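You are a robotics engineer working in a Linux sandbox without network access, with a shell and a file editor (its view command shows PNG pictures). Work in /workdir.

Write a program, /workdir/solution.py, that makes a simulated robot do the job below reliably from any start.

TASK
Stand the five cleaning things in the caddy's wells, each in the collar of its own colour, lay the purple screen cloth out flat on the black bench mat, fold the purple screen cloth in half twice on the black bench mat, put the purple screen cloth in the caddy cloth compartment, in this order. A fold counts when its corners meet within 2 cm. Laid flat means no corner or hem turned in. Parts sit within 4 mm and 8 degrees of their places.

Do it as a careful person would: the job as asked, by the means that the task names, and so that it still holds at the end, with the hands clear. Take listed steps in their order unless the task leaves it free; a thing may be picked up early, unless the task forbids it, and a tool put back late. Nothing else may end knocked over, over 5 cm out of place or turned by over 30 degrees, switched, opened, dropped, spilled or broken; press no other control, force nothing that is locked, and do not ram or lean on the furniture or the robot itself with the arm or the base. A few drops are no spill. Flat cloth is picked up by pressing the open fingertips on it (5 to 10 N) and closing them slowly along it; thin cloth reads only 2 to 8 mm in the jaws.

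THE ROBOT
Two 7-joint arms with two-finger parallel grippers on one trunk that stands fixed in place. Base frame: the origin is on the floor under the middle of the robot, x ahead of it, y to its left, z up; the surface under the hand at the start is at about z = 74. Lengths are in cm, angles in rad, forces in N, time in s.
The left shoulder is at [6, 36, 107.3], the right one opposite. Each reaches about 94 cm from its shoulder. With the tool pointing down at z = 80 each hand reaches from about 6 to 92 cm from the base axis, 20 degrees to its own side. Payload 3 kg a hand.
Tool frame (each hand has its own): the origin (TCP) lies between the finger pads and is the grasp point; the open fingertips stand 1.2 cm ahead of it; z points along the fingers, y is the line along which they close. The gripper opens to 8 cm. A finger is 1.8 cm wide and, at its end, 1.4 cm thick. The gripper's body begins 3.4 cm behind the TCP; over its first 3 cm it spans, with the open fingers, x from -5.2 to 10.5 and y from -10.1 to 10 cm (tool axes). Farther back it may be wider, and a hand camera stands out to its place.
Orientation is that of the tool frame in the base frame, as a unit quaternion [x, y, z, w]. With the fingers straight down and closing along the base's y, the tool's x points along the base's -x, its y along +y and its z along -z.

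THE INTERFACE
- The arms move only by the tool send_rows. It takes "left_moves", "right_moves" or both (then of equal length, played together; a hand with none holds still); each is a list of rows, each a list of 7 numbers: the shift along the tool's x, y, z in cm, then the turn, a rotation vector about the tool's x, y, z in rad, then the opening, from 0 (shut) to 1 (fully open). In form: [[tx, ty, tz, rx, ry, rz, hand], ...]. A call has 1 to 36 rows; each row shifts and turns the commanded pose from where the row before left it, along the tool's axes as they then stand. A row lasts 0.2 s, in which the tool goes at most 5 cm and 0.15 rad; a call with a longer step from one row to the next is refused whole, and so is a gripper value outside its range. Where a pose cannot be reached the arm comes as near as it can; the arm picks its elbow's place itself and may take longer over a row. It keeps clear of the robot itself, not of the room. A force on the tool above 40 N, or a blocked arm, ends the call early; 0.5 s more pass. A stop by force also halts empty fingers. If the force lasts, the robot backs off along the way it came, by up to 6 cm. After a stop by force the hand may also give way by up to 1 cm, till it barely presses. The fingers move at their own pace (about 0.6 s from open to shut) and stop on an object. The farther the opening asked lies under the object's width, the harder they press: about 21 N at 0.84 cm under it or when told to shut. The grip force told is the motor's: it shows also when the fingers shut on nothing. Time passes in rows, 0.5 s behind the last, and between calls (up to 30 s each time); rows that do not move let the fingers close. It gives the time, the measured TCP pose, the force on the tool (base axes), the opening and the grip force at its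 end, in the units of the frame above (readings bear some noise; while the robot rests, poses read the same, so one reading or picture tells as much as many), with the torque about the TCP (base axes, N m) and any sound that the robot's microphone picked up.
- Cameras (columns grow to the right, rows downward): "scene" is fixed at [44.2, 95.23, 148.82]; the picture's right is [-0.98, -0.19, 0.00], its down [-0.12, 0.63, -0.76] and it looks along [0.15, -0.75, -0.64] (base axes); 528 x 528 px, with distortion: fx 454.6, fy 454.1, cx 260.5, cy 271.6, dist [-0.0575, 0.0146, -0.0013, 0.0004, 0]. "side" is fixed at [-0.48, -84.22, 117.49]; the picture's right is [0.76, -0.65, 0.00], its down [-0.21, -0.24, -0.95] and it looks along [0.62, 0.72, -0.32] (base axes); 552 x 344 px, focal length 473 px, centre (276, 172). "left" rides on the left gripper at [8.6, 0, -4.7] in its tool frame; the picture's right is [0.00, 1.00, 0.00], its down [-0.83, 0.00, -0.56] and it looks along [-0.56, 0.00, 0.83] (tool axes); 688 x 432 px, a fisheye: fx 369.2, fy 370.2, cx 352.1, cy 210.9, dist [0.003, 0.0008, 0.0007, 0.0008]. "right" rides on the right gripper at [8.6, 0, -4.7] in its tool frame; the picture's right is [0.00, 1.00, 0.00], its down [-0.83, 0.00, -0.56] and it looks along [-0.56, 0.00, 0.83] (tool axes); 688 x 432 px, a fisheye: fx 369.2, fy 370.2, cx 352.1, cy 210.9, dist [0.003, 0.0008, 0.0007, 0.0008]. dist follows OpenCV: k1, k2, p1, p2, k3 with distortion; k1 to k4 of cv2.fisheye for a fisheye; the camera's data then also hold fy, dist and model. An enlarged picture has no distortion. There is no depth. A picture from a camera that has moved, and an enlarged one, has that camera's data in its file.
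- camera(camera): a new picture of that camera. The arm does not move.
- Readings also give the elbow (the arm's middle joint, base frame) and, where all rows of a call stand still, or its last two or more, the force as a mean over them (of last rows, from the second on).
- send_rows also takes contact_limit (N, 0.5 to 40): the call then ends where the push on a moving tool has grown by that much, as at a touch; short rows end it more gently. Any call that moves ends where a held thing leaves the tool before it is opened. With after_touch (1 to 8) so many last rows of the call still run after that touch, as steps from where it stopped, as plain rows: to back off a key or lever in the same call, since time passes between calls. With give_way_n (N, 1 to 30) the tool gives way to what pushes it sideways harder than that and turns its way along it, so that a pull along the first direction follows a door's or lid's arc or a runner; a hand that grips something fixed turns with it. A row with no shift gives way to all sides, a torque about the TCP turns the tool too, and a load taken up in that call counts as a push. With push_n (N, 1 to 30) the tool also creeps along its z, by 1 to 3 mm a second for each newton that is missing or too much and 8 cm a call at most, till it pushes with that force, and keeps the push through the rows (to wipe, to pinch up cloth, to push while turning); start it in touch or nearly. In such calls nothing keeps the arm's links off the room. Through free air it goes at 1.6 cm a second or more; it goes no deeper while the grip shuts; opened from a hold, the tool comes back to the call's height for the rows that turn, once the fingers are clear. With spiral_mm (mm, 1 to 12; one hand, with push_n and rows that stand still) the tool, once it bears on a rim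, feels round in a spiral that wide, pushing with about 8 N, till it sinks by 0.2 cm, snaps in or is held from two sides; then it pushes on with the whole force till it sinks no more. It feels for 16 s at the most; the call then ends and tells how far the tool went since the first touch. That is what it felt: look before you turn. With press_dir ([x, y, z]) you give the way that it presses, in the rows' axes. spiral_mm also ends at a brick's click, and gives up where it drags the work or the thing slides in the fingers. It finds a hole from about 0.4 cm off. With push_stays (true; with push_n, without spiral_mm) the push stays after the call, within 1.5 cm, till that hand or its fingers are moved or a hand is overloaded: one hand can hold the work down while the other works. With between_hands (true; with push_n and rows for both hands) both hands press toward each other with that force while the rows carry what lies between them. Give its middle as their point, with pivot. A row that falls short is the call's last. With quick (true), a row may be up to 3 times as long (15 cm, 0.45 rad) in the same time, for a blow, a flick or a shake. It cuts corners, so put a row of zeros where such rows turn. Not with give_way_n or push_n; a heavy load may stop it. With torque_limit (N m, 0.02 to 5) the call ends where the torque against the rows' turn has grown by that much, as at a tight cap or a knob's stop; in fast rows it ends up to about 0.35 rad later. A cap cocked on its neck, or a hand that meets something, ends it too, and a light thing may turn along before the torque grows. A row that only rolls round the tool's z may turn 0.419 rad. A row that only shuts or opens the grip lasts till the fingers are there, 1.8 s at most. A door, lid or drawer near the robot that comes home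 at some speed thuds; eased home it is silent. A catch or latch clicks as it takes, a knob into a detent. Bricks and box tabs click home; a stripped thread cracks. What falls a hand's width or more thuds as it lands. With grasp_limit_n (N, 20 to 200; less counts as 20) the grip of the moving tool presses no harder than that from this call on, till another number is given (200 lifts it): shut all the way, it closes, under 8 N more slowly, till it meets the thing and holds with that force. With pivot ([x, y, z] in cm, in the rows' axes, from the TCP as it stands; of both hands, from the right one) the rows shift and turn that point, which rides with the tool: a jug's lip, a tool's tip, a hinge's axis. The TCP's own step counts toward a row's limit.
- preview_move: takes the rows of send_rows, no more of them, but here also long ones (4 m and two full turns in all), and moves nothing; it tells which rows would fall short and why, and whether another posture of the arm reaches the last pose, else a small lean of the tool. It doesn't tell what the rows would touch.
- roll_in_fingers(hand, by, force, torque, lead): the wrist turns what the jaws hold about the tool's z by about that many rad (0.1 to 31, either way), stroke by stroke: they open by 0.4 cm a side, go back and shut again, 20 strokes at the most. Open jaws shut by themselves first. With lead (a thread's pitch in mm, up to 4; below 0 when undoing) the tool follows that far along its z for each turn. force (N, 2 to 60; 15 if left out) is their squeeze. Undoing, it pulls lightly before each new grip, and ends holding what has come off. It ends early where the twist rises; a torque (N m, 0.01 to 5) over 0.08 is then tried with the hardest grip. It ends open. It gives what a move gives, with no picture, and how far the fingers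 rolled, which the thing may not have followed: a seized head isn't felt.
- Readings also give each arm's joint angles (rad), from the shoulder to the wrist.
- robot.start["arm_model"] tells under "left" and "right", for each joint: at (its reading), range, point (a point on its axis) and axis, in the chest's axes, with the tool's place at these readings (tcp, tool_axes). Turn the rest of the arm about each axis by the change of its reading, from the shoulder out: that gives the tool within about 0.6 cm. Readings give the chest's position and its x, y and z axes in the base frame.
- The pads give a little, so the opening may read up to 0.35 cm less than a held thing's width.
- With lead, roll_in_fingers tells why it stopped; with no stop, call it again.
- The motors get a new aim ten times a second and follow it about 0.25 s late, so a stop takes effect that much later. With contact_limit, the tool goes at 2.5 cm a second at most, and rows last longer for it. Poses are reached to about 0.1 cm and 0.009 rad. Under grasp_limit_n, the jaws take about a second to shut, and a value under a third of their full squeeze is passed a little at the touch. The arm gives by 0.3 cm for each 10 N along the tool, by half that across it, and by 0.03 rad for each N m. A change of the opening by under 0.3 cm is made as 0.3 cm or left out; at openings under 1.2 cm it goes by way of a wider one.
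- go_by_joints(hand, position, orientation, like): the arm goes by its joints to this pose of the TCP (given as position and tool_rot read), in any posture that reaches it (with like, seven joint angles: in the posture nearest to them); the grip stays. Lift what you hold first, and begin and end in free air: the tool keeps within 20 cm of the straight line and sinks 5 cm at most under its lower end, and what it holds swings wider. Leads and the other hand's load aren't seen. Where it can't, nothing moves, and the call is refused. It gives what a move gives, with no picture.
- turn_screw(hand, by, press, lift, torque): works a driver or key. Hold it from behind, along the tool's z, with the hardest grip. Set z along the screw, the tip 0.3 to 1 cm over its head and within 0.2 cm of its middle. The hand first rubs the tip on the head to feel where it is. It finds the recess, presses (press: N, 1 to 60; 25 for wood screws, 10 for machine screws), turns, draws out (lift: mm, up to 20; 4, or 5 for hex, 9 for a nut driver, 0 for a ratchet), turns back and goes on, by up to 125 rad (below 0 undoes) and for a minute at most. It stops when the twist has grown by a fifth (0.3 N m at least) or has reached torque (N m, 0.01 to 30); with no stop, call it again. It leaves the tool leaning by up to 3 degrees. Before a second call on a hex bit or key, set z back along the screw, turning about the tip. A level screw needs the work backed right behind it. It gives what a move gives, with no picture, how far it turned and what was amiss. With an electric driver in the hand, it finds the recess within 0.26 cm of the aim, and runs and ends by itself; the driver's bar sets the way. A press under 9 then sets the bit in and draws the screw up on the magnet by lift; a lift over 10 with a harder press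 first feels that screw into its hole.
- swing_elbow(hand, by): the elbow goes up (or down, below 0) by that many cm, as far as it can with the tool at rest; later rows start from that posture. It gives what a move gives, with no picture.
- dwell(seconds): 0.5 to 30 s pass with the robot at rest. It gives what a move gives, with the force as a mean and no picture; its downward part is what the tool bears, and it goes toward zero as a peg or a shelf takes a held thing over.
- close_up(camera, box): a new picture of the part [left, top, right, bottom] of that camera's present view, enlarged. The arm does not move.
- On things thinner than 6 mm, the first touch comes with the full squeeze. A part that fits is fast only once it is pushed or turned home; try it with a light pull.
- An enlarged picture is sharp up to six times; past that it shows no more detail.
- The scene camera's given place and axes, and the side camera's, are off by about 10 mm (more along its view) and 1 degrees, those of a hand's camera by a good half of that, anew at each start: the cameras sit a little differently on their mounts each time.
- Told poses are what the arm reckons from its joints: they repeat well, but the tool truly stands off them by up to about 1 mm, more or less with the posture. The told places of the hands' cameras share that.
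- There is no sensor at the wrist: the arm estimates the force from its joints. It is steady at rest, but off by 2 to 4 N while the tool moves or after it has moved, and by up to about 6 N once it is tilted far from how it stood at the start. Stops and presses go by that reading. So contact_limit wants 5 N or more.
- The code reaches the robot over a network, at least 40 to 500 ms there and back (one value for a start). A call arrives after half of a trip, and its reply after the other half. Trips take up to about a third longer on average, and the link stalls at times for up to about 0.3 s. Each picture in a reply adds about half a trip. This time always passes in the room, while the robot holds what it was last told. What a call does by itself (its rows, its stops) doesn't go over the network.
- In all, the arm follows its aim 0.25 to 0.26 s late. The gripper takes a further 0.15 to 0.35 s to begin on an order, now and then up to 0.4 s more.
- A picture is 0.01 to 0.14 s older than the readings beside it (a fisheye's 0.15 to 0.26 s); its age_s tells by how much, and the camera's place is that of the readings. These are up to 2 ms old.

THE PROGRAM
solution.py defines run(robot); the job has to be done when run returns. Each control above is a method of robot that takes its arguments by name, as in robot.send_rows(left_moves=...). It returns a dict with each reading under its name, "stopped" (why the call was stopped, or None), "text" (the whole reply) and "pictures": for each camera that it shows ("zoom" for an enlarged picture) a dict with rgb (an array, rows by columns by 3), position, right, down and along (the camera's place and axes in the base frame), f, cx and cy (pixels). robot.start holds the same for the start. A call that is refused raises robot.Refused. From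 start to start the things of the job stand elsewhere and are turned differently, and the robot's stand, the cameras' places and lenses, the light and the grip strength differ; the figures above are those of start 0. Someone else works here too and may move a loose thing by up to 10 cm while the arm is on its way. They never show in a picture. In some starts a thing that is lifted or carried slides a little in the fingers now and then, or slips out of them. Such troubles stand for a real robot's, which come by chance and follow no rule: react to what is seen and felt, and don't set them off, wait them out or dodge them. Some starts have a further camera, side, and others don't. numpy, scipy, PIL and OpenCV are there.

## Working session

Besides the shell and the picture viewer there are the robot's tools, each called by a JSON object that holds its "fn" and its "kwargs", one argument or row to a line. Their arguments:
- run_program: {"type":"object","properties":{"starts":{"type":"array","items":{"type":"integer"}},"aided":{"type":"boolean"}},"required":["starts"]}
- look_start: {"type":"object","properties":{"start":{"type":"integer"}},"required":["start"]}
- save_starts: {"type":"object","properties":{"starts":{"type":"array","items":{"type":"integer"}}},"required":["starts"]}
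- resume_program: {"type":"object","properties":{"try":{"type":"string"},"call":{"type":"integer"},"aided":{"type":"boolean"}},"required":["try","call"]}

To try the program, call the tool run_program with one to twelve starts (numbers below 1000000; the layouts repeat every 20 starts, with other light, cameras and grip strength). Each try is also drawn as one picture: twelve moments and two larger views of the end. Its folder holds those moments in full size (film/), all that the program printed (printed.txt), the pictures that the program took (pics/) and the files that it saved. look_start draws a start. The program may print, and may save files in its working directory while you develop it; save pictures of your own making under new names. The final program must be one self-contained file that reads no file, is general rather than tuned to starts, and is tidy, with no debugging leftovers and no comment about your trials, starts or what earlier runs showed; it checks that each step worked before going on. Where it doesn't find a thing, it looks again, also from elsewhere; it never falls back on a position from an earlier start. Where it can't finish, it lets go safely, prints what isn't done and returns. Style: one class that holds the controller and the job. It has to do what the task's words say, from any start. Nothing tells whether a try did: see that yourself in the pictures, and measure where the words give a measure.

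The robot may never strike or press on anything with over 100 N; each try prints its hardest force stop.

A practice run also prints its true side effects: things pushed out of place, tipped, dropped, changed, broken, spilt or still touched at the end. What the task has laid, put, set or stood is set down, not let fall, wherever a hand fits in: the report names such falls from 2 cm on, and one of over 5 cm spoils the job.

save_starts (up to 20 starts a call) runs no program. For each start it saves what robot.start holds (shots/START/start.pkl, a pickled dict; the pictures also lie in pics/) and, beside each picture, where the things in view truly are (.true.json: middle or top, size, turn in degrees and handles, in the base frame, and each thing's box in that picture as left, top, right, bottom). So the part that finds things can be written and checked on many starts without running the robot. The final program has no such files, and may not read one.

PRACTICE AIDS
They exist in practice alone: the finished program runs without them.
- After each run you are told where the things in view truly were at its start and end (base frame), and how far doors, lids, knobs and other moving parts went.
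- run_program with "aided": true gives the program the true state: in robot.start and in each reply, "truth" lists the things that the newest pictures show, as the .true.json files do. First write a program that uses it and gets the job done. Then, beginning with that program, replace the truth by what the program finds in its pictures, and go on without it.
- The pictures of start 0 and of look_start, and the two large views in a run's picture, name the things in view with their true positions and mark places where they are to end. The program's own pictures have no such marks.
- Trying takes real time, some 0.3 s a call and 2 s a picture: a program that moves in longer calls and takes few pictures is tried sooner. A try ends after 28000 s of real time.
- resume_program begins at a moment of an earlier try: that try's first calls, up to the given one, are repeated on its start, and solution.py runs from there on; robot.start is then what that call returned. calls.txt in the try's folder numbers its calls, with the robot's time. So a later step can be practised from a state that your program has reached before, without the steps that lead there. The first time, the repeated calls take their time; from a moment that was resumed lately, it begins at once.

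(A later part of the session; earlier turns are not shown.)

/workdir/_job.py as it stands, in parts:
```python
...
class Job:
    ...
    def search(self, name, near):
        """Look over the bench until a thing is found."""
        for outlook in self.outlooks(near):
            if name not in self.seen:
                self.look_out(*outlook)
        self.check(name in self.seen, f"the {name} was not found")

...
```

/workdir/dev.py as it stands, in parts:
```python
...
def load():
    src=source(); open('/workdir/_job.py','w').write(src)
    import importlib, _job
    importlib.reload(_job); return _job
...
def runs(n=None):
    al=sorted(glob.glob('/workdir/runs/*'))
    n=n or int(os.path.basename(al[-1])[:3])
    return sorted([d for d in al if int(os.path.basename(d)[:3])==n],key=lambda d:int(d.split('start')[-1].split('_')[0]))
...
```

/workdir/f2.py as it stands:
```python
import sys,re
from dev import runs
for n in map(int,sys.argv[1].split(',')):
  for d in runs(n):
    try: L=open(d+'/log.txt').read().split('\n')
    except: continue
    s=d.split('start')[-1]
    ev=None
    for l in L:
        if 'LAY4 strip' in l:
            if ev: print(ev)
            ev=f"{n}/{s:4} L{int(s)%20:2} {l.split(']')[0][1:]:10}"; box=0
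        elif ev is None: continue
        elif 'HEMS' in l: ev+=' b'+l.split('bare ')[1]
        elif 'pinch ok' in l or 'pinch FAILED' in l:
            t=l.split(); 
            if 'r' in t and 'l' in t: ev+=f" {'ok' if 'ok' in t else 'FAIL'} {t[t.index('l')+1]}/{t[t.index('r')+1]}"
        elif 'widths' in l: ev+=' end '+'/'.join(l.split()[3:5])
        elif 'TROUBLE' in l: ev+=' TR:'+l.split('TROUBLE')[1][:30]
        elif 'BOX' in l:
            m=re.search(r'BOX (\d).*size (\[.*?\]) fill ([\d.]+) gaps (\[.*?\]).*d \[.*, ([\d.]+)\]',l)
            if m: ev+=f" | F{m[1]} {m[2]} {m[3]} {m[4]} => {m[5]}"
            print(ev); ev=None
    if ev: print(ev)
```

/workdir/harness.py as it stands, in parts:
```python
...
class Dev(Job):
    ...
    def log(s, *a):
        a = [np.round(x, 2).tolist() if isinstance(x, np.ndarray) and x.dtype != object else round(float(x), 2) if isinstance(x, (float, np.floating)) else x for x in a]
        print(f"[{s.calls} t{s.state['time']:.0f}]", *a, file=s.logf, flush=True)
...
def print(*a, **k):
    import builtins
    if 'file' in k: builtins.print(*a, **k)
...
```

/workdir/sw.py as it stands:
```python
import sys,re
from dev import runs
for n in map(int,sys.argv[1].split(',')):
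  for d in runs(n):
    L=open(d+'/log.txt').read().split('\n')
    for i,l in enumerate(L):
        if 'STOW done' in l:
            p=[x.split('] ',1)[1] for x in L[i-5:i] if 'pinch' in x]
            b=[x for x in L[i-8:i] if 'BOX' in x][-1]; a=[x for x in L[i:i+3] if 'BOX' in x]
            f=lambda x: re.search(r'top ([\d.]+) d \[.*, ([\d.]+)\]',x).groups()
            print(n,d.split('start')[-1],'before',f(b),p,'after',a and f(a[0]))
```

```bash
cd /workdir; tail -22 runs/059_start219/log.txt | cut -c1-200; echo; grep -A12 "GAP" runs/059_start212/log.txt | head -14| cut -c1-200; python3 sw.py 55 57 58 59; nproc; free -g | head -2
```

```text
[156 t355] BOX 2 at [60.2, -1.9] size [16.6, 32.5] fill 0.96 gaps [0.5, 0.3, 0.3, 0.2] | open 0.51 top 74.7 d [0.2, 0.6, 31.3, 31.4, 31.5, 31.6] z 74.6
[156 t355]   LAY4 strip (0.2 -0.2 0.5) (0.3 31.3 0.0) (0.2 31.4 0.1) max 31.6
[163 t370]   MEAS ruck [0.0, -0.04, 0.04] [0.52, 0.4, 0.6]
[163 t370]   LAY4 ruck (0.1 -0.1 0.4) (0.2 31.3 0.0) (0.1 31.3 0.0) max 31.4
[170 t385]   MEAS ruck [-0.04, -0.08, 0.04] [0.8, 0.72, 0.96]
[170 t385]   LAY4 ruck (0.1 0.1 0.4) (0.3 31.3 0.0) (0.1 31.1 0.0) max 31.3
[179 t405] pinch ok l 0.23 8.7 r 0.26 20.8
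[182 t422]   LAY4 held (0.4 1.0 -0.1) (-0.1 0.6 0.1) (0.2 0.5 0.2) max 1.1
[182 t422]    widths 0.23 0.32 20.7 21.3
[187 t428] FOLD_AGAIN done
[190 t437] BOX 3 at [60.8, -1.8] size [16.6, 16.6] fill 0.95 gaps [0.5, 0.3, 0.6, 0.9] | open 0.25 top 76.7 d [0.3, 0.4, 0.6, 0.7, 0.7, 1.1] z 74.4
[190 t437]   LAY4 box (0.4 1.0 -0.2) (-0.1 0.6 0.0) (0.1 0.4 0.1) max 1.1
[190 t437]   neat True 0.25
[196 t448] BOX 3 at [61.0, -1.7] size [16.6, 16.4] fill 0.93 gaps [0.5, 0.3, 0.5, 0.7] | open 0.25 top 76.7 d [0.3, 0.4, 0.6, 0.7, 0.7, 1.1] z 74.4
[196 t448]   LAY4 box (0.4 1.0 -0.2) (-0.1 0.6 0.0) (0.1 0.4 0.1) max 1.1
[197 t451]   GAP 5.0 8
[202 t461] pinch ok l 0.2 21.1
[206 t478] STOW done
[208 t479] BOX 0 at [68.4, 49.1] size [17.1, 17.2] fill 0.9 gaps [0.9, 0.6, 0.7, 1.1] | open 0.26 top 76.9 d [0.3, 0.9, 1.2, 2.3, 2.4, 2.6] z 74.9
[208 t479]   LAY4 box (-1.1 0.5 -0.2) (-0.3 0.1 0.1) (1.0 2.1 -0.2) max 2.6
[208 t479] DONE
[208 t479] END

[147 t361]   GAP 4.0 8
[152 t370] pinch ok l 0.2 36.4
[156 t387] STOW done
[158 t389] BOX 0 at [67.8, 48.3] size [16.4, 18.9] fill 0.86 gaps [1.6, 0.4, 1.4, 0.4] | open 0.26 top 77.4 d [0.2, 1.6, 1.8, 1.9, 2.0, 2.0] z 74.8
[158 t389]   LAY4 box (-1.4 1.4 -0.1) (0.6 1.7 0.0) (0.0 0.2 0.1) max 2.0
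[158 t389]   best None 4
[166 t409] pinch ok l 0.27 28.9
[174 t432]   trailing [56.8, -6.0] 107 1.9 dist 10.6 err 13.3
[174 t432] TOSS done
[188 t470]   trailing [62.7, -14.2] 124 3.2 dist 29.7 err 0.6
[188 t470] TROUBLE the opposite corner did not lie free
[194 t483] BOX 0 at [61.6, -30.8] size [14.9, 32.8] fill 0.7 gaps [1.8, 0.9, 2.0, 0.9] | open 0.35 top 77.9 d [1.2, 2.4, 21.1, 21.9, 22.1, 23.0] z 74.4
[194 t483]   best None 4
55 40 before ('75.8', '2.1') ['pinch ok l 0.19 22.0'] after ('76.4', '2.4')
55 41 before ('76.5', '1.3') ['pinch ok l 0.21 36.9'] after ('77.4', '1.1')
55 42 before ('76.0', '1.3') ['pinch ok l 0.3 7.3'] after ('76.7', '0.9')
55 43 before ('76.7', '1.4') ['pinch ok l 0.28 38.8'] after ('76.8', '0.9')
55 45 before ('75.9', '1.4') ['pinch ok l 0.22 37.9'] after ('77.1', '1.3')
55 46 before ('76.0', '1.1') ['pinch ok l 0.2 42.2'] after ('76.5', '1.5')
55 47 before ('76.0', '1.4') ['pinch ok l 0.28 35.1'] after ('76.6', '1.1')
55 48 before ('77.3', '1.2') ['pinch ok l 0.22 42.9'] after ('77.4', '0.8')
55 50 before ('76.1', '1.0') ['pinch ok l 0.31 21.2'] after ('76.4', '0.7')
55 51 before ('75.9', '1.2') ['pinch ok l 0.2 42.3'] after ('76.5', '0.9')
2
               total        used        free      shared  buff/cache   available
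Mem:               3           0           3           0           0           3
```

```bash
cd /workdir; python3 f2.py 51,52,53,54,55,57,58 2>&1 | cut -c1-200 | head -90;  for r in 57 58; do python3 sw.py $r; done
```

```text
51/23   L 3 253 t568   ok 0.49/0.14 end 0.21/0.1 | F0 [23.5, 21.4] 0.67 [2.5, 0.0, 0.8, 1.4] => 16.2
51/25   L 5 256 t527   ok 0.18/0.18 end 0.18/0.21 | F0 [21.3, 20.2] 0.75 [2.5, 2.0, 0.1, 0.4] => 14.3
51/28   L 8 250 t522   ok 0.21/0.34 end 0.21/0.34 | F4 [16.4, 16.2] 0.95 [0.3, 0.2, 1.0, 0.3] => 1.1
51/31   L11 260 t509   FAIL 0.19/0.0 TR: the folded cloth could not be | F0 [16.4, 31.2] 0.93 [0.7, 1.8, 0.2, 0.4] => 30.9
51/33   L13 246 t496   ok 0.18/0.12 end 0.18/0.12 | F0 [23.1, 21.2] 0.69 [1.2, 0.1, 0.6, 1.1] => 19.6
51/36   L16 289 t687   ok 0.2/0.3 end 0.2/0.43 | F4 [16.6, 16.3] 0.95 [0.4, 0.4, 1.2, 0.8] => 0.9
51/39   L19 248 t561   ok 0.17/0.17 end 0.19/0.17 | F0 [23.0, 22.7] 0.69 [0.8, 0.0, 0.1, 0.4] => 20.6
53/6    L 6 2 t348     b1.68 ok 0.18/0.18 end 0.18/0.18 | F0 [20.3, 23.3] 0.74 [0.6, 0.9, 0.3, 1.2] => 19.9
54/6    L 6 2 t348     b1.84 ok 0.18/0.22 end 0.18/0.22 | F3 [16.4, 16.4] 0.95 [0.3, 0.4, 1.7, 0.1] => 1.1
55/40   L 0 551 t1257  b1.76 ok 0.19/0.3 end 0.19/0.3 | F3 [17.2, 17.0] 0.91 [0.8, 0.6, 0.5, 1.0] => 2.1
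55/41   L 1 250 t570   b1.84 ok 0.17/0.28 end 0.17/0.32 | F3 [16.7, 16.5] 0.94 [0.4, 0.3, 1.4, 0.5] => 1.3
55/42   L 2 330 t824   b1.92 ok 0.15/0.23 end 0.15/0.23 | F3 [16.3, 16.3] 0.95 [0.4, 0.4, 1.6, 0.7] => 1.3
55/43   L 3 254 t606   b1.28 ok 0.12/0.32 end 0.12/0.28 | F3 [16.8, 16.5] 0.93 [0.4, 0.4, 1.6, 0.3] => 1.4
55/45   L 5 285 t582   b2.08 ok 0.18/0.22 end 0.18/0.29 | F3 [17.0, 16.4] 0.94 [0.2, 0.5, 1.5, 0.3] => 1.4
55/46   L 6 353 t766   b1.56 ok 0.16/0.23 end 0.16/0.26 | F3 [16.0, 16.4] 0.97 [0.4, 0.5, 1.1, 0.3] => 1.1
55/47   L 7 254 t554   b0.92 b1.84 ok 0.18/0.28 end 0.18/0.33 | F3 [16.6, 16.8] 0.94 [0.3, 0.4, 1.3, 0.2] => 1.4
55/48   L 8 307 t640   b0.96 b1.44 ok 0.18/0.25 end 0.18/0.29 | F3 [16.4, 16.3] 0.94 [0.3, 0.4, 1.5, 0.4] => 1.2
55/49   L 9 572 t1369  b1.36
55/50   L10 288 t629   b1.72 ok 0.2/0.29 end 0.2/0.33 | F3 [16.6, 16.6] 0.93 [0.3, 0.4, 1.0, 1.3] => 1.0
55/51   L11 304 t667   b2.0 ok 0.2/0.4 end 0.2/0.4 | F3 [16.6, 16.4] 0.95 [0.3, 0.4, 1.2, 0.5] => 1.2
57/120  L 0 384 t799   b1.0 ok 0.33/0.15 end 0.33/0.15 | F0 [19.8, 18.4] 0.78 [1.0, 2.6, 0.8, 1.5] => 8.4
57/120  L 0 496 t1092  b1.48 ok 0.18/0.3 end 0.18/0.26 | F3 [16.5, 16.0] 0.94 [0.3, 0.2, 1.3, 0.7] => 1.7
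57/124  L 4 297 t634   b0.88 ok 0.35/0.26 end 0.19/0.29 | F0 [16.5, 17.3] 0.92 [0.9, 0.5, 0.5, 0.2] => 1.4
57/124  L 4 403 t897   b0.8 b0.84 b2.08 ok 0.19/0.22 end 0.19/0.26 | F3 [16.4, 16.4] 0.96 [0.4, 0.6, 0.4, 0.2] => 1.9
57/127  L 7 338 t788   b1.44 ok 0.22/0.27 end 0.22/0.27 | F3 [16.2, 16.2] 0.97 [0.2, 0.4, 0.5, 0.7] => 1.4
57/129  L 9 364 t764   b1.28 ok 0.19/0.29 end 0.19/0.42 | F3 [16.7, 16.5] 0.94 [0.1, 0.1, 0.8, 1.0] => 1.3
57/134  L14 366 t764   b1.72 ok 0.19/0.26 end 0.19/0.28 | F3 [16.3, 16.4] 0.95 [0.2, 0.5, 1.0, 0.5] => 1.1
57/144  L 4 295 t678   b0.52 b0.48 b1.04 ok 0.2/0.34 end 0.2/0.34 | F3 [16.4, 16.4] 0.95 [0.3, 0.4, 1.1, 0.1] => 1.0
57/147  L 7 328 t779   b1.76 ok 0.16/0.27 end 0.19/0.3 | F3 [16.6, 16.5] 0.93 [0.3, 0.2, 1.2, 0.5] => 1.4
57/149  L 9 270 t624   b1.08 FAIL 0.18/0.0 TR: the folded cloth could not be | F0 [16.3, 29.6] 0.94 [1.0, 0.2, 0.2, 0.2] => 29.6
57/149  L 9 494 t1232  b1.64 ok 0.18/0.22 end 0.18/0.22 | F3 [16.1, 16.6] 0.93 [0.3, 0.8, 0.9, 0.3] => 3.9
57/154  L14 269 t573   b1.64 ok 0.18/0.26 end 0.22/0.26 | F3 [16.6, 16.2] 0.97 [0.3, 0.5, 1.2, 0.9] => 1.2
57/154  L14 407 t940   b1.24 ok 0.18/0.22 end 0.18/0.22 | F3 [16.5, 16.7] 0.94 [0.3, 0.3, 2.2, 0.9] => 1.3
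57/158  L18 377 t828   b0.8 b2.56 ok 0.17/0.19 end 0.17/0.19 | F3 [16.6, 16.3] 0.92 [0.2, 0.7, 1.8, 0.1] => 4.7
58/160  L 0 320 t744   b1.04 b3.32 ok 0.2/0.27 end 0.2/0.27 | F3 [16.6, 16.4] 0.92 [0.5, 0.4, 1.5, 1.0] => 2.3
58/164  L 4 282 t591   b1.72 b1.84 ok 0.27/0.3 end 0.21/0.33 | F3 [16.6, 16.8] 0.94 [0.4, 0.4, 0.6, 1.6] => 1.4
58/167  L 7 259 t647   b2.0 b1.48 ok 0.17/0.17 end 0.17/0.17 | F3 [16.0, 16.8] 0.93 [0.3, 0.6, 1.2, 0.9] => 1.7
58/167  L 7 471 t1259  b2.08 b1.88 ok 0.31/0.27 end 0.31/0.24 | F3 [16.6, 16.4] 0.94 [0.2, 0.2, 0.4, 0.2] => 1.2
58/169  L 9 370 t882   b1.32 b1.28 ok 0.17/0.17 end 0.17/0.17 | F0 [22.9, 21.6] 0.68 [2.7, 0.0, 0.4, 0.5] => 17.0
58/172  L12 252 t516   b1.72 b2.08 ok 0.14/0.24 end 0.14/0.25 | F0 [16.7, 17.6] 0.91 [0.9, 0.6, 1.5, 0.4] => 2.2
58/172  L12 386 t865   b1.28 b2.12 ok 0.18/0.23 end 0.18/0.24 | F3 [16.5, 16.3] 0.94 [0.3, 0.3, 1.4, 1.0] => 1.2
58/173  L13 249 t581   b1.4 b2.04 ok 0.19/0.26 end 0.19/0.26 | F3 [16.4, 16.6] 0.93 [0.4, 0.3, 0.8, 0.2] => 0.9
58/173  L13 471 t1170  b1.56 b1.28 ok 0.26/0.26 end 0.26/0.26 | F3 [16.8, 16.5] 0.94 [0.5, 0.3, 0.5, 0.7] => 1.8
58/174  L14 300 t639   b0.64 b0.72 ok 0.18/0.22 end 0.18/0.22 | F0 [21.3, 25.5] 0.68 [1.1, 0.1, 1.3, 0.5] => 23.6
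58/174  L14 612 t1419  b1.92 b1.32 ok 0.18/0.22 end 0.18/0.22 | F3 [16.0, 16.4] 0.95 [0.2, 0.4, 1.7, 0.4] => 1.3
58/175  L15 262 t561   b1.6 b2.24 ok 0.16/0.27 end 0.16/0.27 | F3 [16.6, 16.7] 0.93 [0.2, 0.4, 1.4, 0.3] => 2.1
58/176  L16 245 t533   bnan bnan bnan bnan bnan bnan bnan bnan ok 0.19/0.22 end 0.19/0.22 | F0 [23.2, 21.8] 0.68 [2.7, 0.1, 0.7, 0.3] => 17.0
58/176  L16 400 t936   bnan b0.44 bnan b0.4 b0.32 b0.48 b0.56 b0.76 ok 0.19/0.19 end 0.19/0.19 | F0 [21.3, 19.3] 0.77 [2.4, 1.8, 1.2, 0.2] => 12.3
58/177  L17 255 t638   b1.4 b1.56 ok 0.17/0.3 end 0.17/0.34 | F3 [16.5, 16.3] 0.95 [0.2, 0.5, 1.1, 0.4] => 1.0
58/178  L18 290 t672   b0.56 b0.88 b0.84 b1.2 ok 0.19/0.24 end 0.19/0.26 | F3 [16.3, 16.4] 0.94 [0.0, 0.4, 1.7, 0.5] => 1.4
58/179  L19 254 t588   b2.56 b3.24 | F2 [16.4, 32.2] 0.96 [0.7, 0.4, 0.4, 0.1] => 31.8
58/179  L19 321 t759   bnan b1.84 ok 0.15/0.22 end 0.15/0.2 | F3 [16.3, 17.6] 0.9 [0.6, 1.0, 1.5, 1.2] => 4.0
58/179  L19 519 t1305  b2.12 b3.08 ok 0.17/0.22 end 0.17/0.2 | F3 [16.2, 16.4] 0.93 [0.3, 0.7, 1.6, 0.6] => 1.7
57 120 before ('76.5', '1.7') ['pinch ok l 0.18 36.1'] after ('76.4', '1.8')
57 124 before ('75.9', '1.9') ['pinch ok l 0.26 41.6'] after ('76.6', '1.6')
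57 127 before ('76.4', '1.4') ['pinch ok l 0.22 36.8'] after ('75.9', '1.0')
57 129 before ('75.7', '1.3') ['pinch ok l 0.19 22.3'] after ('76.9', '1.8')
57 134 before ('75.9', '1.1') ['pinch ok l 0.2 13.3'] after ('76.7', '1.0')
57 144 before ('76.3', '1.0') ['pinch ok l 0.4 5.0'] after ('76.7', '0.9')
57 147 before ('76.2', '1.4') ['pinch ok l 0.22 33.9'] after ('77.5', '1.2')
57 149 before ('77.5', '3.9') ['pinch ok l 0.41 6.9'] after ('77.4', '2.0')
57 154 before ('75.8', '1.2') ['pinch ok l 0.18 4.4'] after ('76.5', '1.9')
57 154 before ('76.2', '1.3') ['pinch ok l 0.18 9.5'] after ('76.5', '1.5')
57 158 before ('76.7', '4.7') ['pinch ok l 0.25 42.2'] after ('76.9', '5.3')
58 160 before ('76.6', '2.3') ['pinch ok l 0.18 31.1'] after ('77.2', '4.3')
58 164 before ('75.8', '1.4') ['pinch ok l 0.24 35.2'] after ('76.4', '1.2')
58 167 before ('76.6', '1.7') ['pinch ok l 0.17 39.3'] after ('77.4', '5.4')
58 167 before ('76.0', '1.2') ['pinch ok l 0.34 9.2'] after ('76.0', '0.9')
58 172 before ('76.6', '1.2') ['pinch ok l 0.28 6.9'] after ('77.1', '1.8')
58 173 before ('76.4', '0.9') ['pinch ok l 0.19 13.2'] after ('77.6', '6.9')
58 173 before ('75.3', '1.8') ['pinch ok l 0.16 36.8'] after ('76.0', '1.7')
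58 175 before ('76.9', '2.1') ['pinch ok l 0.22 39.3'] after ('77.2', '2.5')
58 177 before ('75.7', '1.0') ['pinch ok l 0.34 8.8'] after ('76.4', '1.0')
58 178 before ('76.6', '1.4') ['pinch ok l 0.18 41.0'] after ('76.9', '1.4')
58 179 before ('77.0', '1.7') ['pinch ok l 0.17 38.3'] after ('77.4', '2.4')
```

```bash
cd /workdir; cat > ha.py <<'E'
import sys,re,os,pickle,numpy as np
from dev import *
for n in map(int,sys.argv[1].split(',')):
  for d in runs(n):
    L=open(d+'/log.txt').read().split('\n'); area=None
    for i,l in enumerate(L):
        m=re.search(r'BOX \d.*open ([\d.]+)',l)
        if m: area=float(m[1]); prev='box'
        if 'TOSS done' in l: prev='toss'
        if 'trailing' not in l: continue
        call=int(l[1:].split()[0]); f=f'{d}/v{call:03d}_left.pkl'
        if not os.path.exists(f): continue
        st=pickle.load(open(f,'rb'))['state']
        if st['right_position'][2]>79 or st['right_position'][1]>-30: continue
        t=[x for x in st.get('truth',[]) if 'purple' in x['name']]
        if not t: continue
        c=np.array(t[0]['own_corners']); tip=np.array(eval(re.search(r'trailing (\[.*?\])',l)[1])); r=np.array(st['right_position'])
        dh=np.linalg.norm(c-r,axis=1); k=dh.argmin(); dt=np.linalg.norm(c[:,:2]-tip,axis=1); j=dt.argmin()
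        nxt=[x.split('] ',1)[1][:44] for x in L[i+1:i+12] if re.search('TROUBLE|stretch',x)][:1]
        print(n,d.split('start')[-1],call,prev,area,'w',st['right_grip_width'],'held',k,'tip',j,'err %.1f'%dt[j],'dist %.0f'%np.linalg.norm(tip-r[:2]),np.round(np.roll(dh,-k)).astype(int),nxt)
E
python3 ha.py 57,58,59 | awk '{print}' | cut -c1-150 | grep -v "stretch 3[89]\|stretch 40" ; python3 ha.py 57,58,59 | grep -c "stretch 3[89]\|stretch 40"; python3 ha.py 57,58,59 | grep "stretch 3[89]\|stretch 40" | head -8
```

```text
57 120 273 toss 0.19 w 0.18 held 1 tip 3 err 0.3 dist 36 [ 3 18 36 18] ['  stretch 32.37 0.18 0.18']
57 120 424 box 0.29 w 0.18 held 3 tip 1 err 1.1 dist 37 [ 3 23 36 21] ['  stretch 37.19 0.15 0.18']
57 124 193 toss 0.18 w 0.16 held 1 tip 3 err 0.3 dist 36 [ 3 11 36 22] ['  stretch 37.94 0.22 0.16']
57 129 253 toss 0.16 w 0.16 held 2 tip 0 err 0.4 dist 25 [13 17 25 18] ['TROUBLE the opposite corner did not lie free']
57 138 264 toss 0.2 w 0.21 held 1 tip 2 err 9.6 dist 28 [10 28 27 11] ['TROUBLE the opposite corner did not lie free']
57 138 282 box 0.35 w 0.2 held 3 tip 1 err 0.3 dist 31 [ 4 21 30 18] ['TROUBLE the opposite corner did not lie free']
57 138 317 toss 0.35 w 0.28 held 1 tip 2 err 0.3 dist 18 [ 4 18  5  7] ['TROUBLE the opposite corner did not lie free']
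57 138 347 toss 0.23 w 0.2 held 1 tip 3 err 2.0 dist 33 [ 3 26 32 23] ['  stretch 35.44 0.04 0.2']
57 138 386 box 0.37 w 0.28 held 0 tip 3 err 0.8 dist 23 [ 3 18  4 24] ['TROUBLE the opposite corner did not lie free']
57 138 420 toss 0.2 w 0.2 held 2 tip 1 err 7.0 dist 25 [ 3 17 11 20] ['TROUBLE the opposite corner did not lie free']
57 138 455 toss 0.28 w 0.21 held 1 tip 3 err 0.7 dist 37 [ 3 20 37 19] ['  stretch 29.6 0.24 0.22']
57 138 496 box 0.35 w 0.29 held 2 tip 1 err 4.4 dist 22 [ 4 12  8 21] ['TROUBLE the opposite corner did not lie free']
57 138 525 toss 0.26 w 0.2 held 1 tip 3 err 0.3 dist 33 [ 3 17 32 25] ['TROUBLE the opposite corner did not lie free']
57 138 607 box 0.77 w 0.2 held 0 tip 2 err 0.6 dist 36 [ 3 25 36 22] ['  stretch 34.28 0.2 0.2']
57 140 316 toss 0.19 w 0.2 held 0 tip 2 err 0.2 dist 36 [ 3 27 36 20] ['  stretch 31.24 0.2 0.2']
57 140 361 toss 0.5 w 0.15 held 0 tip 3 err 1.5 dist 32 [10 12 30 31] ['TROUBLE the opposite corner did not lie free']
57 140 380 box 0.35 w 0.22 held 2 tip 1 err 7.8 dist 27 [ 8 10 24 26] ['TROUBLE the opposite corner did not lie free']
57 140 409 toss 0.37 w 0.2 held 2 tip 0 err 0.2 dist 33 [ 3 26 33 21] ['  stretch 27.09 0.19 0.22']
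57 144 231 toss 0.18 w 0.2 held 1 tip 3 err 0.2 dist 37 [ 5 20 37 13] ['  stretch 35.13 0.16 0.2']
57 149 205 toss 0.16 w 0.18 held 1 tip 3 err 0.3 dist 33 [ 2 23 33 25] ['  stretch 36.98 0.22 0.18']
57 149 307 box 0.45 w 0.22 held 1 tip 2 err 0.4 dist 30 [10 30 20 11] ['TROUBLE the opposite corner did not lie free']
57 149 327 box 0.4 w 0.26 held 1 tip 2 err 0.4 dist 26 [10 26 19 12] ['TROUBLE the opposite corner did not lie free']
57 149 347 box 0.33 w 0.18 held 2 tip 0 err 0.2 dist 33 [ 5 23 33 19] ['TROUBLE the opposite corner did not lie free']
57 154 203 toss 0.18 w 0.18 held 1 tip 3 err 0.2 dist 36 [ 4 27 36 17] ['  stretch 37.64 0.15 0.18']
57 158 272 toss 0.2 w 0.21 held 1 tip 3 err 0.1 dist 36 [ 3 15 36 26] ['  stretch 36.71 0.25 0.21']
58 160 181 toss 0.19 w 0.24 held 1 tip 3 err 0.3 dist 31 [ 4 26 30 22] ['TROUBLE the opposite corner did not lie free']
58 160 397 toss 0.28 w 0.23 held 2 tip 0 err 9.3 dist 32 [ 3 20 25 20] ['TROUBLE the opposite corner did not lie free']
58 160 416 box 0.29 w 0.19 held 0 tip 2 err 0.1 dist 37 [ 5 22 38 13] ['  stretch 32.19 0.21 0.19']
58 160 445 box 0.3 w 0.19 held 0 tip 2 err 0.0 dist 39 [ 2 26 39 19] ['  stretch 37.1 0.19 0.21']
58 160 507 box 0.88 w 0.2 held 0 tip 2 err 0.1 dist 39 [ 3 20 40 20] ['  stretch 34.39 0.17 0.21']
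58 164 197 toss 0.18 w 0.15 held 1 tip 0 err 0.3 dist 31 [ 9 14 25 31] ['TROUBLE the opposite corner did not lie free']
58 164 216 box 0.39 w 0.21 held 0 tip 2 err 0.4 dist 40 [ 3 24 39 21] ['  stretch 35.95 0.18 0.21']
58 167 335 toss 0.27 w 0.17 held 1 tip 0 err 1.0 dist 22 [ 4 19 13 23] ['TROUBLE the opposite corner did not lie free']
58 167 355 box 0.29 w 0.2 held 0 tip 2 err 0.4 dist 34 [ 5 24 34 18] ['  stretch 28.37 0.17 0.2']
58 167 407 toss 0.25 w 0.2 held 3 tip 1 err 0.3 dist 37 [ 4 16 37 18] ['  stretch 32.39 0.2 0.2']
58 169 194 toss 0.16 w 0.2 held 1 tip 3 err 0.3 dist 30 [ 3 25 30 20] ['TROUBLE the opposite corner did not lie free']
58 169 214 box 0.34 w 0.17 held 0 tip 1 err 1.4 dist 25 [ 8 23 16 11] ['TROUBLE the opposite corner did not lie free']
58 169 238 box 0.32 w 0.2 held 0 tip 3 err 0.9 dist 21 [ 3 22 21 20] ['TROUBLE the opposite corner did not lie free']
58 169 269 toss 0.27 w 0.28 held 3 tip 1 err 1.1 dist 29 [ 3 18 29 18] ['TROUBLE the opposite corner did not lie free']
58 169 300 toss 0.33 w 0.2 held 2 tip 0 err 3.2 dist 38 [ 3 22 36 16] ['  stretch 35.51 0.17 0.2']
58 169 426 box 0.33 w 0.2 held 2 tip 0 err 0.2 dist 28 [ 9 26 28  9] ['TROUBLE the opposite corner did not lie free']
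58 169 459 toss 0.4 w 0.2 held 2 tip 0 err 1.3 dist 38 [ 3 22 37 18] ['  stretch 35.81 0.2 0.2']
58 169 510 box 0.27 w 0.25 held 0 tip 2 err 0.1 dist 26 [ 5  7 26  6] ['TROUBLE the opposite corner did not lie free']
58 169 531 box 0.31 w 0.2 held 2 tip 0 err 0.2 dist 36 [ 3 23 36 18] ['  stretch 37.78 0.23 0.2']
58 169 599 toss 0.23 w 0.2 held 3 tip 1 err 1.5 dist 38 [ 3 13 37 18] ['  stretch 35.31 0.2 0.2']
58 172 291 box 0.26 w 0.22 held 0 tip 2 err 1.0 dist 27 [ 9 11 27 24] ['TROUBLE the opposite corner did not lie free']
58 172 320 toss 0.36 w 0.22 held 1 tip 3 err 0.2 dist 38 [ 3 22 38 20] ['  stretch 37.76 0.26 0.22']
58 172 461 toss 0.27 w 0.28 held 1 tip 0 err 5.7 dist 24 [ 3  9 15 23] ['TROUBLE the opposite corner did not lie free']
58 172 489 box 0.25 w 0.31 held 0 tip 2 err 8.0 dist 26 [ 3 20 19 17] ['TROUBLE the opposite corner did not lie free']
58 172 523 toss 0.3 w 0.25 held 1 tip 3 err 1.5 dist 35 [ 3 20 34 13] ['  stretch 33.07 0.22 0.26']
58 172 608 box 0.8 w 0.23 held 2 tip 0 err 1.3 dist 37 [ 3 25 36 20] ['  stretch 37.7 0.98 0.23']
58 173 326 toss 0.26 w 0.26 held 2 tip 0 err 0.2 dist 31 [ 3 23 31  6] ['TROUBLE the opposite corner did not lie free']
58 173 346 box 0.31 w 0.13 held 0 tip 2 err 0.7 dist 28 [ 4 21 29 10] ['TROUBLE the opposite corner did not lie free']
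58 174 203 toss 0.18 w 0.18 held 1 tip 3 err 0.3 dist 35 [ 4 19 35 17] ['  stretch 31.87 0.26 0.18']
58 174 397 box 0.86 w 0.22 held 2 tip 0 err 0.1 dist 37 [ 3 20 37 23] ['  stretch 31.93 0.18 0.22']
58 174 442 toss 0.34 w 0.18 held 0 tip 2 err 0.4 dist 35 [ 3 15 35 19] ['  stretch 30.91 0.18 0.18']
58 174 488 toss 0.26 w 0.18 held 0 tip 2 err 0.4 dist 42 [ 2 17 42 19] ['  stretch 33.99 0.18 0.18']
58 176 314 box 0.35 w 0.19 held 0 tip 3 err 0.2 dist 27 [10 13 22 27] ['TROUBLE the opposite corner did not lie free']
58 176 462 box 0.32 w 0.22 held 2 tip 0 err 0.4 dist 36 [ 3 20 36 22] ['  stretch 33.26 0.28 0.22']
58 176 527 toss 0.27 w 0.22 held 0 tip 2 err 0.7 dist 39 [ 3 17 38 19] ['  stretch 37.93 0.19 0.25']
58 176 579 box 0.28 w 0.22 held 1 tip 0 err 0.3 dist 26 [ 5  8  9 26] ['TROUBLE the opposite corner did not lie free']
58 176 598 box 0.26 w 0.22 held 0 tip 2 err 1.8 dist 35 [ 3 24 35 25] ['  stretch 36.08 0.25 0.22']
58 178 184 toss 0.2 w 0.19 held 1 tip 3 err 0.2 dist 36 [ 2 24 36 23] ['  stretch 36.85 0.18 0.19']
59 207 165 box 0.27 w 0.2 held 3 tip 2 err 0.3 dist 31 [ 9 11 29 31] ['TROUBLE the opposite corner did not lie free']
59 212 188 toss 0.26 w 0.41 held 2 tip 3 err 0.6 dist 30 [ 8 30 29  8] ['TROUBLE the opposite corner did not lie free']
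59 212 216 toss 0.35 w 0.2 held 1 tip 3 err 0.8 dist 38 [ 3 16 38 21] ['  stretch 36.05 0.17 0.2']
59 219 44 toss 0.24 w 0.87 held 2 tip 3 err 6.0 dist 28 [ 2 23 15  4] ['TROUBLE the opposite corner did not lie free']
59 219 64 box 0.3 w 0.23 held 3 tip 1 err 0.4 dist 31 [ 7 11 31 28] ['TROUBLE the opposite corner did not lie free']
59 232 169 box 0.27 w 0.23 held 0 tip 1 err 0.3 dist 31 [11 31 31 11] ['TROUBLE the opposite corner did not lie free']
59 232 188 box 0.3 w 0.2 held 1 tip 3 err 0.6 dist 32 [ 3 24 32 25] ['TROUBLE the opposite corner did not lie free']
59 232 208 box 0.39 w 0.2 held 3 tip 1 err 1.0 dist 36 [ 4 26 36 24] ['  stretch 32.16 0.2 0.2']
59 235 158 box 0.27 w 0.24 held 0 tip 3 err 0.4 dist 30 [ 7  9 23 30] ['TROUBLE the opposite corner did not lie free']
59 236 177 box 0.27 w 0.22 held 0 tip 2 err 0.3 dist 32 [10 28 32 11] ['TROUBLE the opposite corner did not lie free']
59 236 195 box 0.34 w 0.18 held 0 tip 2 err 0.5 dist 31 [ 7 25 31 15] ['TROUBLE the opposite corner did not lie free']
59 247 261 box 0.26 w 0.14 held 3 tip 1 err 0.3 dist 41 [ 1 24 41 17] []
59 255 55 toss 0.24 w 0.23 held 1 tip 3 err 0.3 dist 35 [ 3 19 35 24] ['  stretch 36.35 0.2 0.23']
59 255 210 box 0.27 w 0.59 held 3 tip 1 err 11.4 dist 20 [ 8 13  9  9] ['TROUBLE the opposite corner did not lie free']
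59 255 238 box 0.25 w 0.3 held 3 tip 1 err 0.3 dist 29 [ 5  7 29 28] ['TROUBLE the opposite corner did not lie free']
59 255 257 box 0.3 w 0.22 held 2 tip 3 err 0.4 dist 25 [ 3 25 25  3] ['TROUBLE the opposite corner did not lie free']
59 256 205 box 0.33 w 0.2 held 3 tip 1 err 1.4 dist 36 [ 3 24 36 14] ["TROUBLE the cloth's corner was not where it "]
59 256 227 box 0.44 w 0.24 held 0 tip 2 err 0.1 dist 32 [ 6 17 32 25] ['TROUBLE the opposite corner did not lie free']
59 256 246 box 0.33 w 0.22 held 2 tip 0 err 0.2 dist 32 [ 3 29 31 26] ['TROUBLE the opposite corner did not lie free']
59 256 275 toss 0.26 w 0.2 held 1 tip 3 err 0.6 dist 38 [ 3 23 38 23] []
42
57 124 338 box 0.27 w 0.19 held 0 tip 2 err 0.3 dist 40 [ 3 22 40 23] ['  stretch 39.79 0.19 0.19']
57 127 272 toss 0.19 w 0.22 held 1 tip 3 err 0.3 dist 39 [ 3 21 39 20] ['  stretch 38.94 0.2 0.22']
57 129 284 toss 0.24 w 0.22 held 2 tip 0 err 0.1 dist 35 [ 3 21 35 18] ['  stretch 39.33 0.16 0.22']
57 134 299 toss 0.18 w 0.16 held 1 tip 3 err 0.4 dist 37 [ 4 27 36 21] ['  stretch 38.32 0.15 0.16']
57 138 544 box 0.44 w 0.21 held 3 tip 1 err 1.6 dist 36 [ 3 19 35 27] ['  stretch 39.33 0.21 0.22']
57 140 442 box 0.37 w 0.2 held 0 tip 2 err 0.3 dist 39 [ 3 22 39 18] ['  stretch 39.79 0.31 0.2']
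57 147 263 toss 0.19 w 0.24 held 1 tip 3 err 0.3 dist 39 [ 3 19 39 18] ['  stretch 39.8 0.3 0.24']
57 149 381 toss 0.34 w 0.22 held 0 tip 2 err 0.1 dist 40 [ 3 21 40 19] ['  stretch 38.7 0.18 0.37']
```

```bash
cd /workdir; for r in 055 057 058; do for d in runs/${r}_*; do awk -v d=${d#runs/} '/LAY4 rucked/{r=$0; sub(/.*rucked/,"",r)} /BARE/{b=$NF} /widths/{w=$(NF-3)"/"$(NF-2)} /FOLD_AGAIN done/{f=1} /BOX/{if(f){t=$0; sub(/.*top /,"",t); sub(/ d .*/,"",t)}} /LAY4 box/{if(f){x=$0; sub(/.*box/,"",x); print d, "b" b, w, "top", t, "|" r, "->" x; f=0}}' $d/log.txt; done; done | sed 's/_start/\//; s/ max 3[0-9.]*//' | cut -c1-200
```

```text
055/40 b 0.19/0.3 top 75.8 | (-0.3 1.5 -0.2) (0.2 31.7 -0.2) (-0.3 30.5 -0.2) -> (1.6 -0.1 0.0) (0.1 -0.3 0.2) (1.9 -1.0 0.0) max 2.1
055/41 b 0.17/0.32 top 76.5 | (0.2 0.6 0.1) (-0.2 31.5 0.0) (-0.3 31.0 0.0) -> (0.9 0.3 -0.1) (-0.2 -0.4 0.1) (0.1 -0.2 0.2) max 1.3
055/42 b 0.15/0.23 top 76.0 | (0.1 0.1 0.5) (0.2 30.1 0.1) (0.2 31.5 0.4) -> (0.6 0.1 -0.4) (0.3 1.3 -0.1) (0.2 0.2 0.0) max 1.3
055/43 b 0.12/0.28 top 76.7 | (0.0 1.6 0.1) (0.0 31.6 0.0) (-0.3 30.9 0.0) -> (1.2 0.6 -0.1) (0.0 -0.1 0.1) (0.3 -0.3 0.2) max 1.4
055/45 b 0.18/0.29 top 75.9 | (0.2 0.8 0.0) (0.1 31.5 -0.1) (-0.2 31.3 0.1) -> (1.2 0.7 0.0) (0.0 0.2 0.1) (0.4 0.1 0.5) max 1.4
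055/46 b 0.16/0.26 top 76.0 | (0.1 1.3 0.1) (0.3 31.5 0.0) (-0.1 30.6 0.0) -> (0.5 0.8 -0.1) (-0.1 -0.1 0.1) (0.2 0.0 0.2) max 1.1
055/47 b 0.18/0.33 top 76.0 | (0.2 1.3 0.1) (0.2 31.6 0.0) (-0.1 30.7 0.0) -> (0.9 0.7 -0.1) (0.0 -0.4 0.1) (0.0 0.0 0.2) max 1.4
055/48 b 0.18/0.29 top 77.3 | (-0.1 0.1 0.0) (-0.1 30.8 0.1) (-0.3 30.6 0.1) -> (0.9 -0.3 -0.1) (-0.3 -0.2 0.1) (0.0 -0.4 0.2) max 1.2
055/50 b 0.2/0.33 top 76.1 | (0.1 0.7 0.1) (0.3 31.1 0.0) (0.2 30.5 0.3) -> (1.0 0.2 0.0) (0.2 -0.2 0.0) (0.8 0.0 0.4) max 1.0
055/51 b 0.2/0.4 top 75.9 | (0.2 0.6 0.1) (0.2 31.3 0.0) (0.2 30.8 0.1) -> (0.9 0.6 -0.1) (0.0 -0.1 0.2) (0.5 0.2 0.2) max 1.2
057/120 b 0.18/0.26 top 76.5 | (-0.2 2.1 0.4) (0.1 31.4 -0.2) (-0.1 30.6 0.2) -> (1.7 -0.1 0.0) (0.1 0.1 0.1) (0.7 0.2 0.6) max 1.7
057/124 b 0.19/0.29 top 75.8 | (0.0 0.4 0.1) (-0.1 31.2 0.0) (0.1 31.5 0.0) -> (0.2 0.0 0.0) (-0.2 -1.0 0.2) (-0.5 -1.2 0.0) max 1.4
057/124 b 0.19/0.26 top 75.9 | (-0.1 0.1 0.1) (0.0 31.5 -0.1) (0.2 30.3 0.0) -> (0.3 -0.1 0.0) (-0.3 -0.4 0.1) (-0.5 1.5 0.2) max 1.9
057/127 b 0.22/0.27 top 76.4 | (-0.1 1.3 0.2) (-0.1 31.4 0.1) (-0.5 30.8 0.4) -> (1.3 -0.2 -0.3) (0.0 -0.2 0.2) (0.2 -0.4 0.5) max 1.4
057/129 b 0.19/0.42 top 75.7 | (0.2 -0.5 0.9) (0.0 31.4 0.0) (0.2 30.1 0.1) -> (1.0 -0.8 -0.3) (-0.2 -0.6 0.1) (0.8 -0.3 0.2) max 1.3
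057/134 b 0.19/0.28 top 75.9 | (0.2 1.3 0.2) (0.0 31.4 0.0) (-0.1 30.8 0.0) -> (0.8 0.8 0.0) (-0.3 0.5 0.1) (-0.1 0.5 0.2) max 1.1
057/144 b 0.2/0.34 top 76.3 | (0.1 0.8 0.1) (0.1 31.6 0.0) (-0.1 31.3 0.3) -> (0.2 1.0 0.0) (-0.3 0.6 0.1) (-0.4 0.8 0.4) max 1.0
057/147 b 0.19/0.3 top 76.2 | (0.4 0.7 0.1) (0.2 31.4 0.0) (0.1 30.9 0.3) -> (1.0 0.7 -0.2) (0.0 -0.2 0.1) (0.5 0.1 0.3) max 1.4
057/149 b 0.18/0.22 top 77.5 | (-0.4 1.3 0.0) (0.0 31.1 -0.2) (-0.3 30.6 -0.2) -> (1.2 -0.2 0.0) (-0.3 0.5 0.0) (-0.6 3.2 0.8) max 3.9
057/154 b 0.22/0.26 top 75.8 | (0.2 0.7 0.5) (0.0 31.3 0.0) (-0.2 30.9 0.0) -> (0.9 0.6 -0.1) (-0.1 -0.1 0.1) (0.1 0.0 0.2) max 1.2
057/154 b 0.18/0.22 top 76.2 | (-0.7 0.1 0.1) (-0.2 31.7 0.0) (0.0 30.5 0.1) -> (0.6 -0.4 -0.1) (0.0 -1.3 0.1) (0.4 -0.2 0.2) max 1.3
057/158 b 0.17/0.19 top 76.7 | (-0.4 0.1 0.2) (-0.3 31.5 -0.1) (-0.3 30.6 -0.2) -> (-1.0 4.2 0.0) (0.0 -0.4 0.2) (1.4 0.3 0.2) max 4.7
058/160 b1.04 0.2/0.27 top 76.6 | (-0.4 0.7 0.1) (0.1 31.5 0.6) (-0.3 29.7 0.6) -> (0.9 -0.3 0.0) (0.0 0.0 1.0) (2.1 -0.5 0.9) max 2.3
058/164 b1.64 0.21/0.33 top 75.8 | (0.1 0.0 0.3) (-0.2 30.9 0.0) (-0.1 29.5 0.1) -> (0.8 0.2 -0.1) (0.1 -1.0 -0.1) (0.9 -0.2 0.2) max 1.4
058/167 b1.36 0.17/0.17 top 76.6 | (0.0 1.4 0.3) (0.1 31.4 0.0) (-0.2 30.7 0.0) -> (-0.2 1.0 -0.2) (0.0 -0.6 0.2) (0.5 -0.5 0.2) max 1.7
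058/167 b1.72 0.31/0.24 top 76.0 | (-0.3 1.4 0.0) (0.1 31.5 0.0) (-0.1 30.8 0.3) -> (1.2 0.1 -0.1) (0.0 0.1 0.1) (0.4 -0.2 0.5) max 1.2
058/172 b1.72 0.14/0.25 top 76.7 | (0.1 1.4 0.1) (-0.3 30.4 0.1) (0.1 31.5 0.0) -> (1.3 0.8 -0.1) (1.8 -1.3 0.1) (0.1 -0.4 0.2) max 2.2
058/172 b1.16 0.18/0.24 top 76.6 | (-0.1 0.6 0.2) (0.0 31.3 0.0) (-0.4 30.3 0.0) -> (0.9 0.0 -0.1) (-0.2 -0.3 0.2) (0.5 -0.2 0.2) max 1.2
058/173 b1.4 0.19/0.26 top 76.4 | (0.1 1.0 0.4) (0.3 31.1 0.0) (0.1 30.7 0.0) -> (0.7 0.5 -0.1) (0.2 -0.2 0.1) (0.3 -0.3 0.2) max 0.9
058/173 b1.28 0.26/0.26 top 75.3 | (-0.2 0.1 0.1) (-0.2 29.8 -0.2) (-0.2 31.4 0.2) -> (0.7 -0.4 0.0) (1.6 -0.8 0.3) (0.2 -0.7 0.8) max 1.8
058/174 b1.12 0.18/0.22 top 76.3 | (-0.3 0.5 0.2) (-0.1 31.2 0.3) (-0.1 30.2 0.4) -> (-0.2 0.3 -0.5) (0.2 -0.3 0.1) (0.9 0.2 0.1) max 1.3
058/175 b1.6 0.16/0.27 top 76.9 | (0.2 0.9 0.1) (0.5 31.2 0.1) (0.2 30.9 0.2) -> (0.8 1.9 -0.3) (0.1 0.8 0.0) (0.3 1.0 0.2) max 2.1
058/177 b1.36 0.17/0.34 top 75.7 | (0.2 1.4 0.4) (0.0 31.3 0.2) (-0.1 30.7 0.4) -> (0.6 0.8 -0.3) (0.0 0.1 0.2) (0.1 0.2 0.3) max 1.0
058/178 b0.84 0.19/0.26 top 76.6 | (-0.5 0.3 0.0) (-0.6 31.3 0.0) (-0.4 30.7 0.1) -> (0.9 -0.7 0.0) (-0.1 -0.3 0.0) (0.2 0.5 0.4) max 1.4
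058/179 b1.68 0.15/0.2 top 76.6 | (0.3 1.9 0.5) (0.1 31.4 0.2) (-0.2 30.8 0.1) -> (-0.9 3.9 -0.1) (0.2 0.2 0.3) (1.1 0.4 0.2) max 4.0
058/179 b2.12 0.17/0.2 top 77.0 | (-0.3 0.6 0.1) (-0.1 31.5 0.0) (0.2 30.6 1.1) -> (-0.3 0.9 0.1) (-0.1 -0.3 0.0) (0.5 0.4 1.4) max 1.7
```

```bash
cd /workdir; grep -n "def tint" -A22 src/40_things.py; cat one.py; cat pk.py | head -40; cat tools.py | head -30
```

```text
13:    def tint(self, view, colour):
14-        """How much of this colour each pixel holds; zero for any grey."""
15-        weights = np.cos(np.radians(colour.hue - np.array([0, 120, 240])))
16-        return cv2.GaussianBlur(self.balanced(view) @ weights.astype(np.float32), (0, 0), 0.8)
17-
18-    def outline(self, view, thing, foot, axis, beyond=0.0):
19-        """Points on the outline of a thing's coloured part as the camera sees it, moved outward by beyond."""
20-        levels, radii = np.array(thing.shape).T
21-        eye = self.camera_pose(view)[0] - foot
22-        eye_level = eye @ axis
23-        near = self.unit(eye - eye_level * axis)
24-        distance = max(eye @ near, 1e-3)
25-        side = np.linspace(0.4, thing.painted - 0.4 - thing.label[1] + thing.label[0], 14)
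26-        side = side + (side > thing.label[0]) * (thing.label[1] - thing.label[0])
27-        slope = (np.interp(side + 0.05, levels, radii) - np.interp(side - 0.05, levels, radii)) / 0.1
28-        graze = np.arccos(np.clip((np.interp(side, levels, radii) + slope * (eye_level - side)) / distance, -0.9, 0.9))
29-        arc = np.linspace(-0.9, 0.9, 15) * graze[0]
30-        height = np.concatenate([side, side, np.full(15, thing.heel), np.full(9, thing.painted)])
31-        angle = np.concatenate([graze, -graze, arc if eye_level > 0 else np.pi + arc, np.linspace(-0.9, 0.9, 9)])
32-        outward = np.outer(np.cos(angle), near) + np.outer(np.sin(angle), np.cross(axis, near))
33-        points = foot + np.outer(height, axis) + np.interp(height, levels, radii)[:, None] * outward
34-        tangent = np.vstack([np.tile(axis, (28, 1)), np.cross(axis, outward[28:])])
35-        normal = self.unit(np.cross(tangent, points - foot - eye))
# top-down maps of given views: one.py px half run_start/call ...
from dev import *
from tools import sheet
J=load(); k=float(sys.argv[1]); half=float(sys.argv[2]); ims=[];lab=[]
for a in sys.argv[3:]:
    d,c0=a.split('/'); f=glob.glob(f'/workdir/runs/{d}/v{int(c0):03d}_*.pkl')[0]
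    v=loadview(f); j=J.Job(Fake(0)); j.mount,j.mat,j.balance=v.mount,v.mat,v.balance
    sh=j.cloth_shape(v); c=(sh.points.min(0)+sh.points.max(0))/2
    im,seen=j.from_above(v,v.rgb,c-half,c+half,1/k,74.1); im=np.ascontiguousarray(im[::-1,::-1])
    m,_=j.from_above(v,j.coloured(v,J.PURPLE),c-half,c+half,1/k,74.1)
    m=np.percentile(im[...,2][m[::-1,::-1]>0],90); im=np.clip(im*(215/max(m,1)),0,255).astype(np.uint8)
    P=lambda p: tuple(int(round(a)) for a in ((c+half-np.array(p[:2]))*k-1)[::-1])
    for t in v.state.get('truth',[]):
        if 'purple' in t['name']:
            for p in t['own_corners']: cv2.circle(im,P(p),4,(0,255,0) if p[2]<74.5 else (255,255,0),1)
    ims.append(im); lab.append(a)
sheet(ims,max(1,min(len(ims),int(1500/(2*half*k)))),'v/a.png',1.0,lab)
# packets on the mat: top-down maps, contrast stretched
from dev import *
from tools import sheet
import re
J=load(); ims=[];lab=[]; k=14; half=10.5
for n in map(int,sys.argv[1].split(',')):
  for d in runs(n):
    st=d.split('start')[-1]
    fs={int(re.match(r'v(\d+)',os.path.basename(f)).group(1)):f for f in glob.glob(d+'/v[0-9]*.pkl')}
    LL=open(d+'/log.txt').read().split('\n'); want=False
    for l in LL:
        if (sys.argv[2:]+['FOLD_AGAIN'])[0]+' done' in l: want=True
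        if want and 'BOX' in l:
            want=False
            c0=int(l[1:].split()[0]); v=loadview(fs[max(c for c in fs if c<=c0)])
            j=J.Job(Fake(0)); j.mount,j.mat,j.balance=v.mount,v.mat,v.balance
            sh=j.cloth_shape(v); c=(sh.points.min(0)+sh.points.max(0))/2
            im,seen=j.from_above(v,v.rgb,c-half,c+half,1/k,74.1); im=np.ascontiguousarray(im[::-1,::-1])
            m,_=j.from_above(v,j.coloured(v,J.PURPLE),c-half,c+half,1/k,74.1)
            m=np.percentile(im[...,2][m[::-1,::-1]>0],90); im=np.clip(im*(215/max(m,1)),0,255).astype(np.uint8)
            P=lambda p: tuple(int(round(a)) for a in ((c+half-np.array(p[:2]))*k-1)[::-1])
            for t in v.state.get('truth',[]):
                if 'purple' in t['name']:
                    for p in t['own_corners']: cv2.circle(im,P(p),3,(0,255,0),1)
            mm=re.search(r'd \[.*, ([\d.]+)\]',l)
            ims.append(im); lab.append(f'{st} {c0} {mm and mm[1]}')
sheet(ims[:30],5,'v/a.png',1.0,lab)
import numpy as np, cv2, pickle, json, glob
from PIL import Image
def sheet(ims, cols, out, scale=1.0, labels=None):
    ims=[cv2.resize(np.asarray(i),None,fx=scale,fy=scale,interpolation=cv2.INTER_AREA if scale<1 else cv2.INTER_CUBIC) for i in ims]
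    h=max(i.shape[0] for i in ims); w=max(i.shape[1] for i in ims)
    rows=(len(ims)+cols-1)//cols
    S=np.zeros((rows*h,cols*w,3),np.uint8)
    for k,i in enumerate(ims):
        if i.ndim==2: i=np.dstack([i]*3)
        i=np.ascontiguousarray(i[...,:3])
        if labels: cv2.putText(i,str(labels[k]),(4,18),0,0.6,(255,255,0),2)
        S[k//cols*h:k//cols*h+i.shape[0],k%cols*w:k%cols*w+i.shape[1]]=i
    Image.fromarray(S).save(out)
def st(i): return pickle.load(open(f'/workdir/shots/{i}/start.pkl','rb'))
def lastrun(k=-1): return sorted(glob.glob('/workdir/runs/*'))[k]
def show(names, cols=2, scale=1.0, run=None, out='/workdir/v/a.png'):
    d=run or lastrun()
    ims=[pickle.load(open(f'{d}/{n}.pkl','rb'))['rgb'] for n in names]
    ims=[cv2.resize(i,None,fx=432/i.shape[0],fy=432/i.shape[0],interpolation=cv2.INTER_AREA) if i.shape[0]>432 else i for i in ims]
    sheet(ims,cols,out,scale,names)
def showruns(n, names, cols=3, scale=0.7, out='/workdir/v/a.png'):
    ims=[];lab=[]
    for d in sorted(glob.glob('/workdir/runs/*'))[-n:]:
        for k in names:
            try: ims.append(pickle.load(open(f'{d}/{k}.pkl','rb'))['rgb']); lab.append(d.split('/')[-1]+' '+k)
            except FileNotFoundError: pass
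    sheet(ims,cols,out,scale,lab)
```

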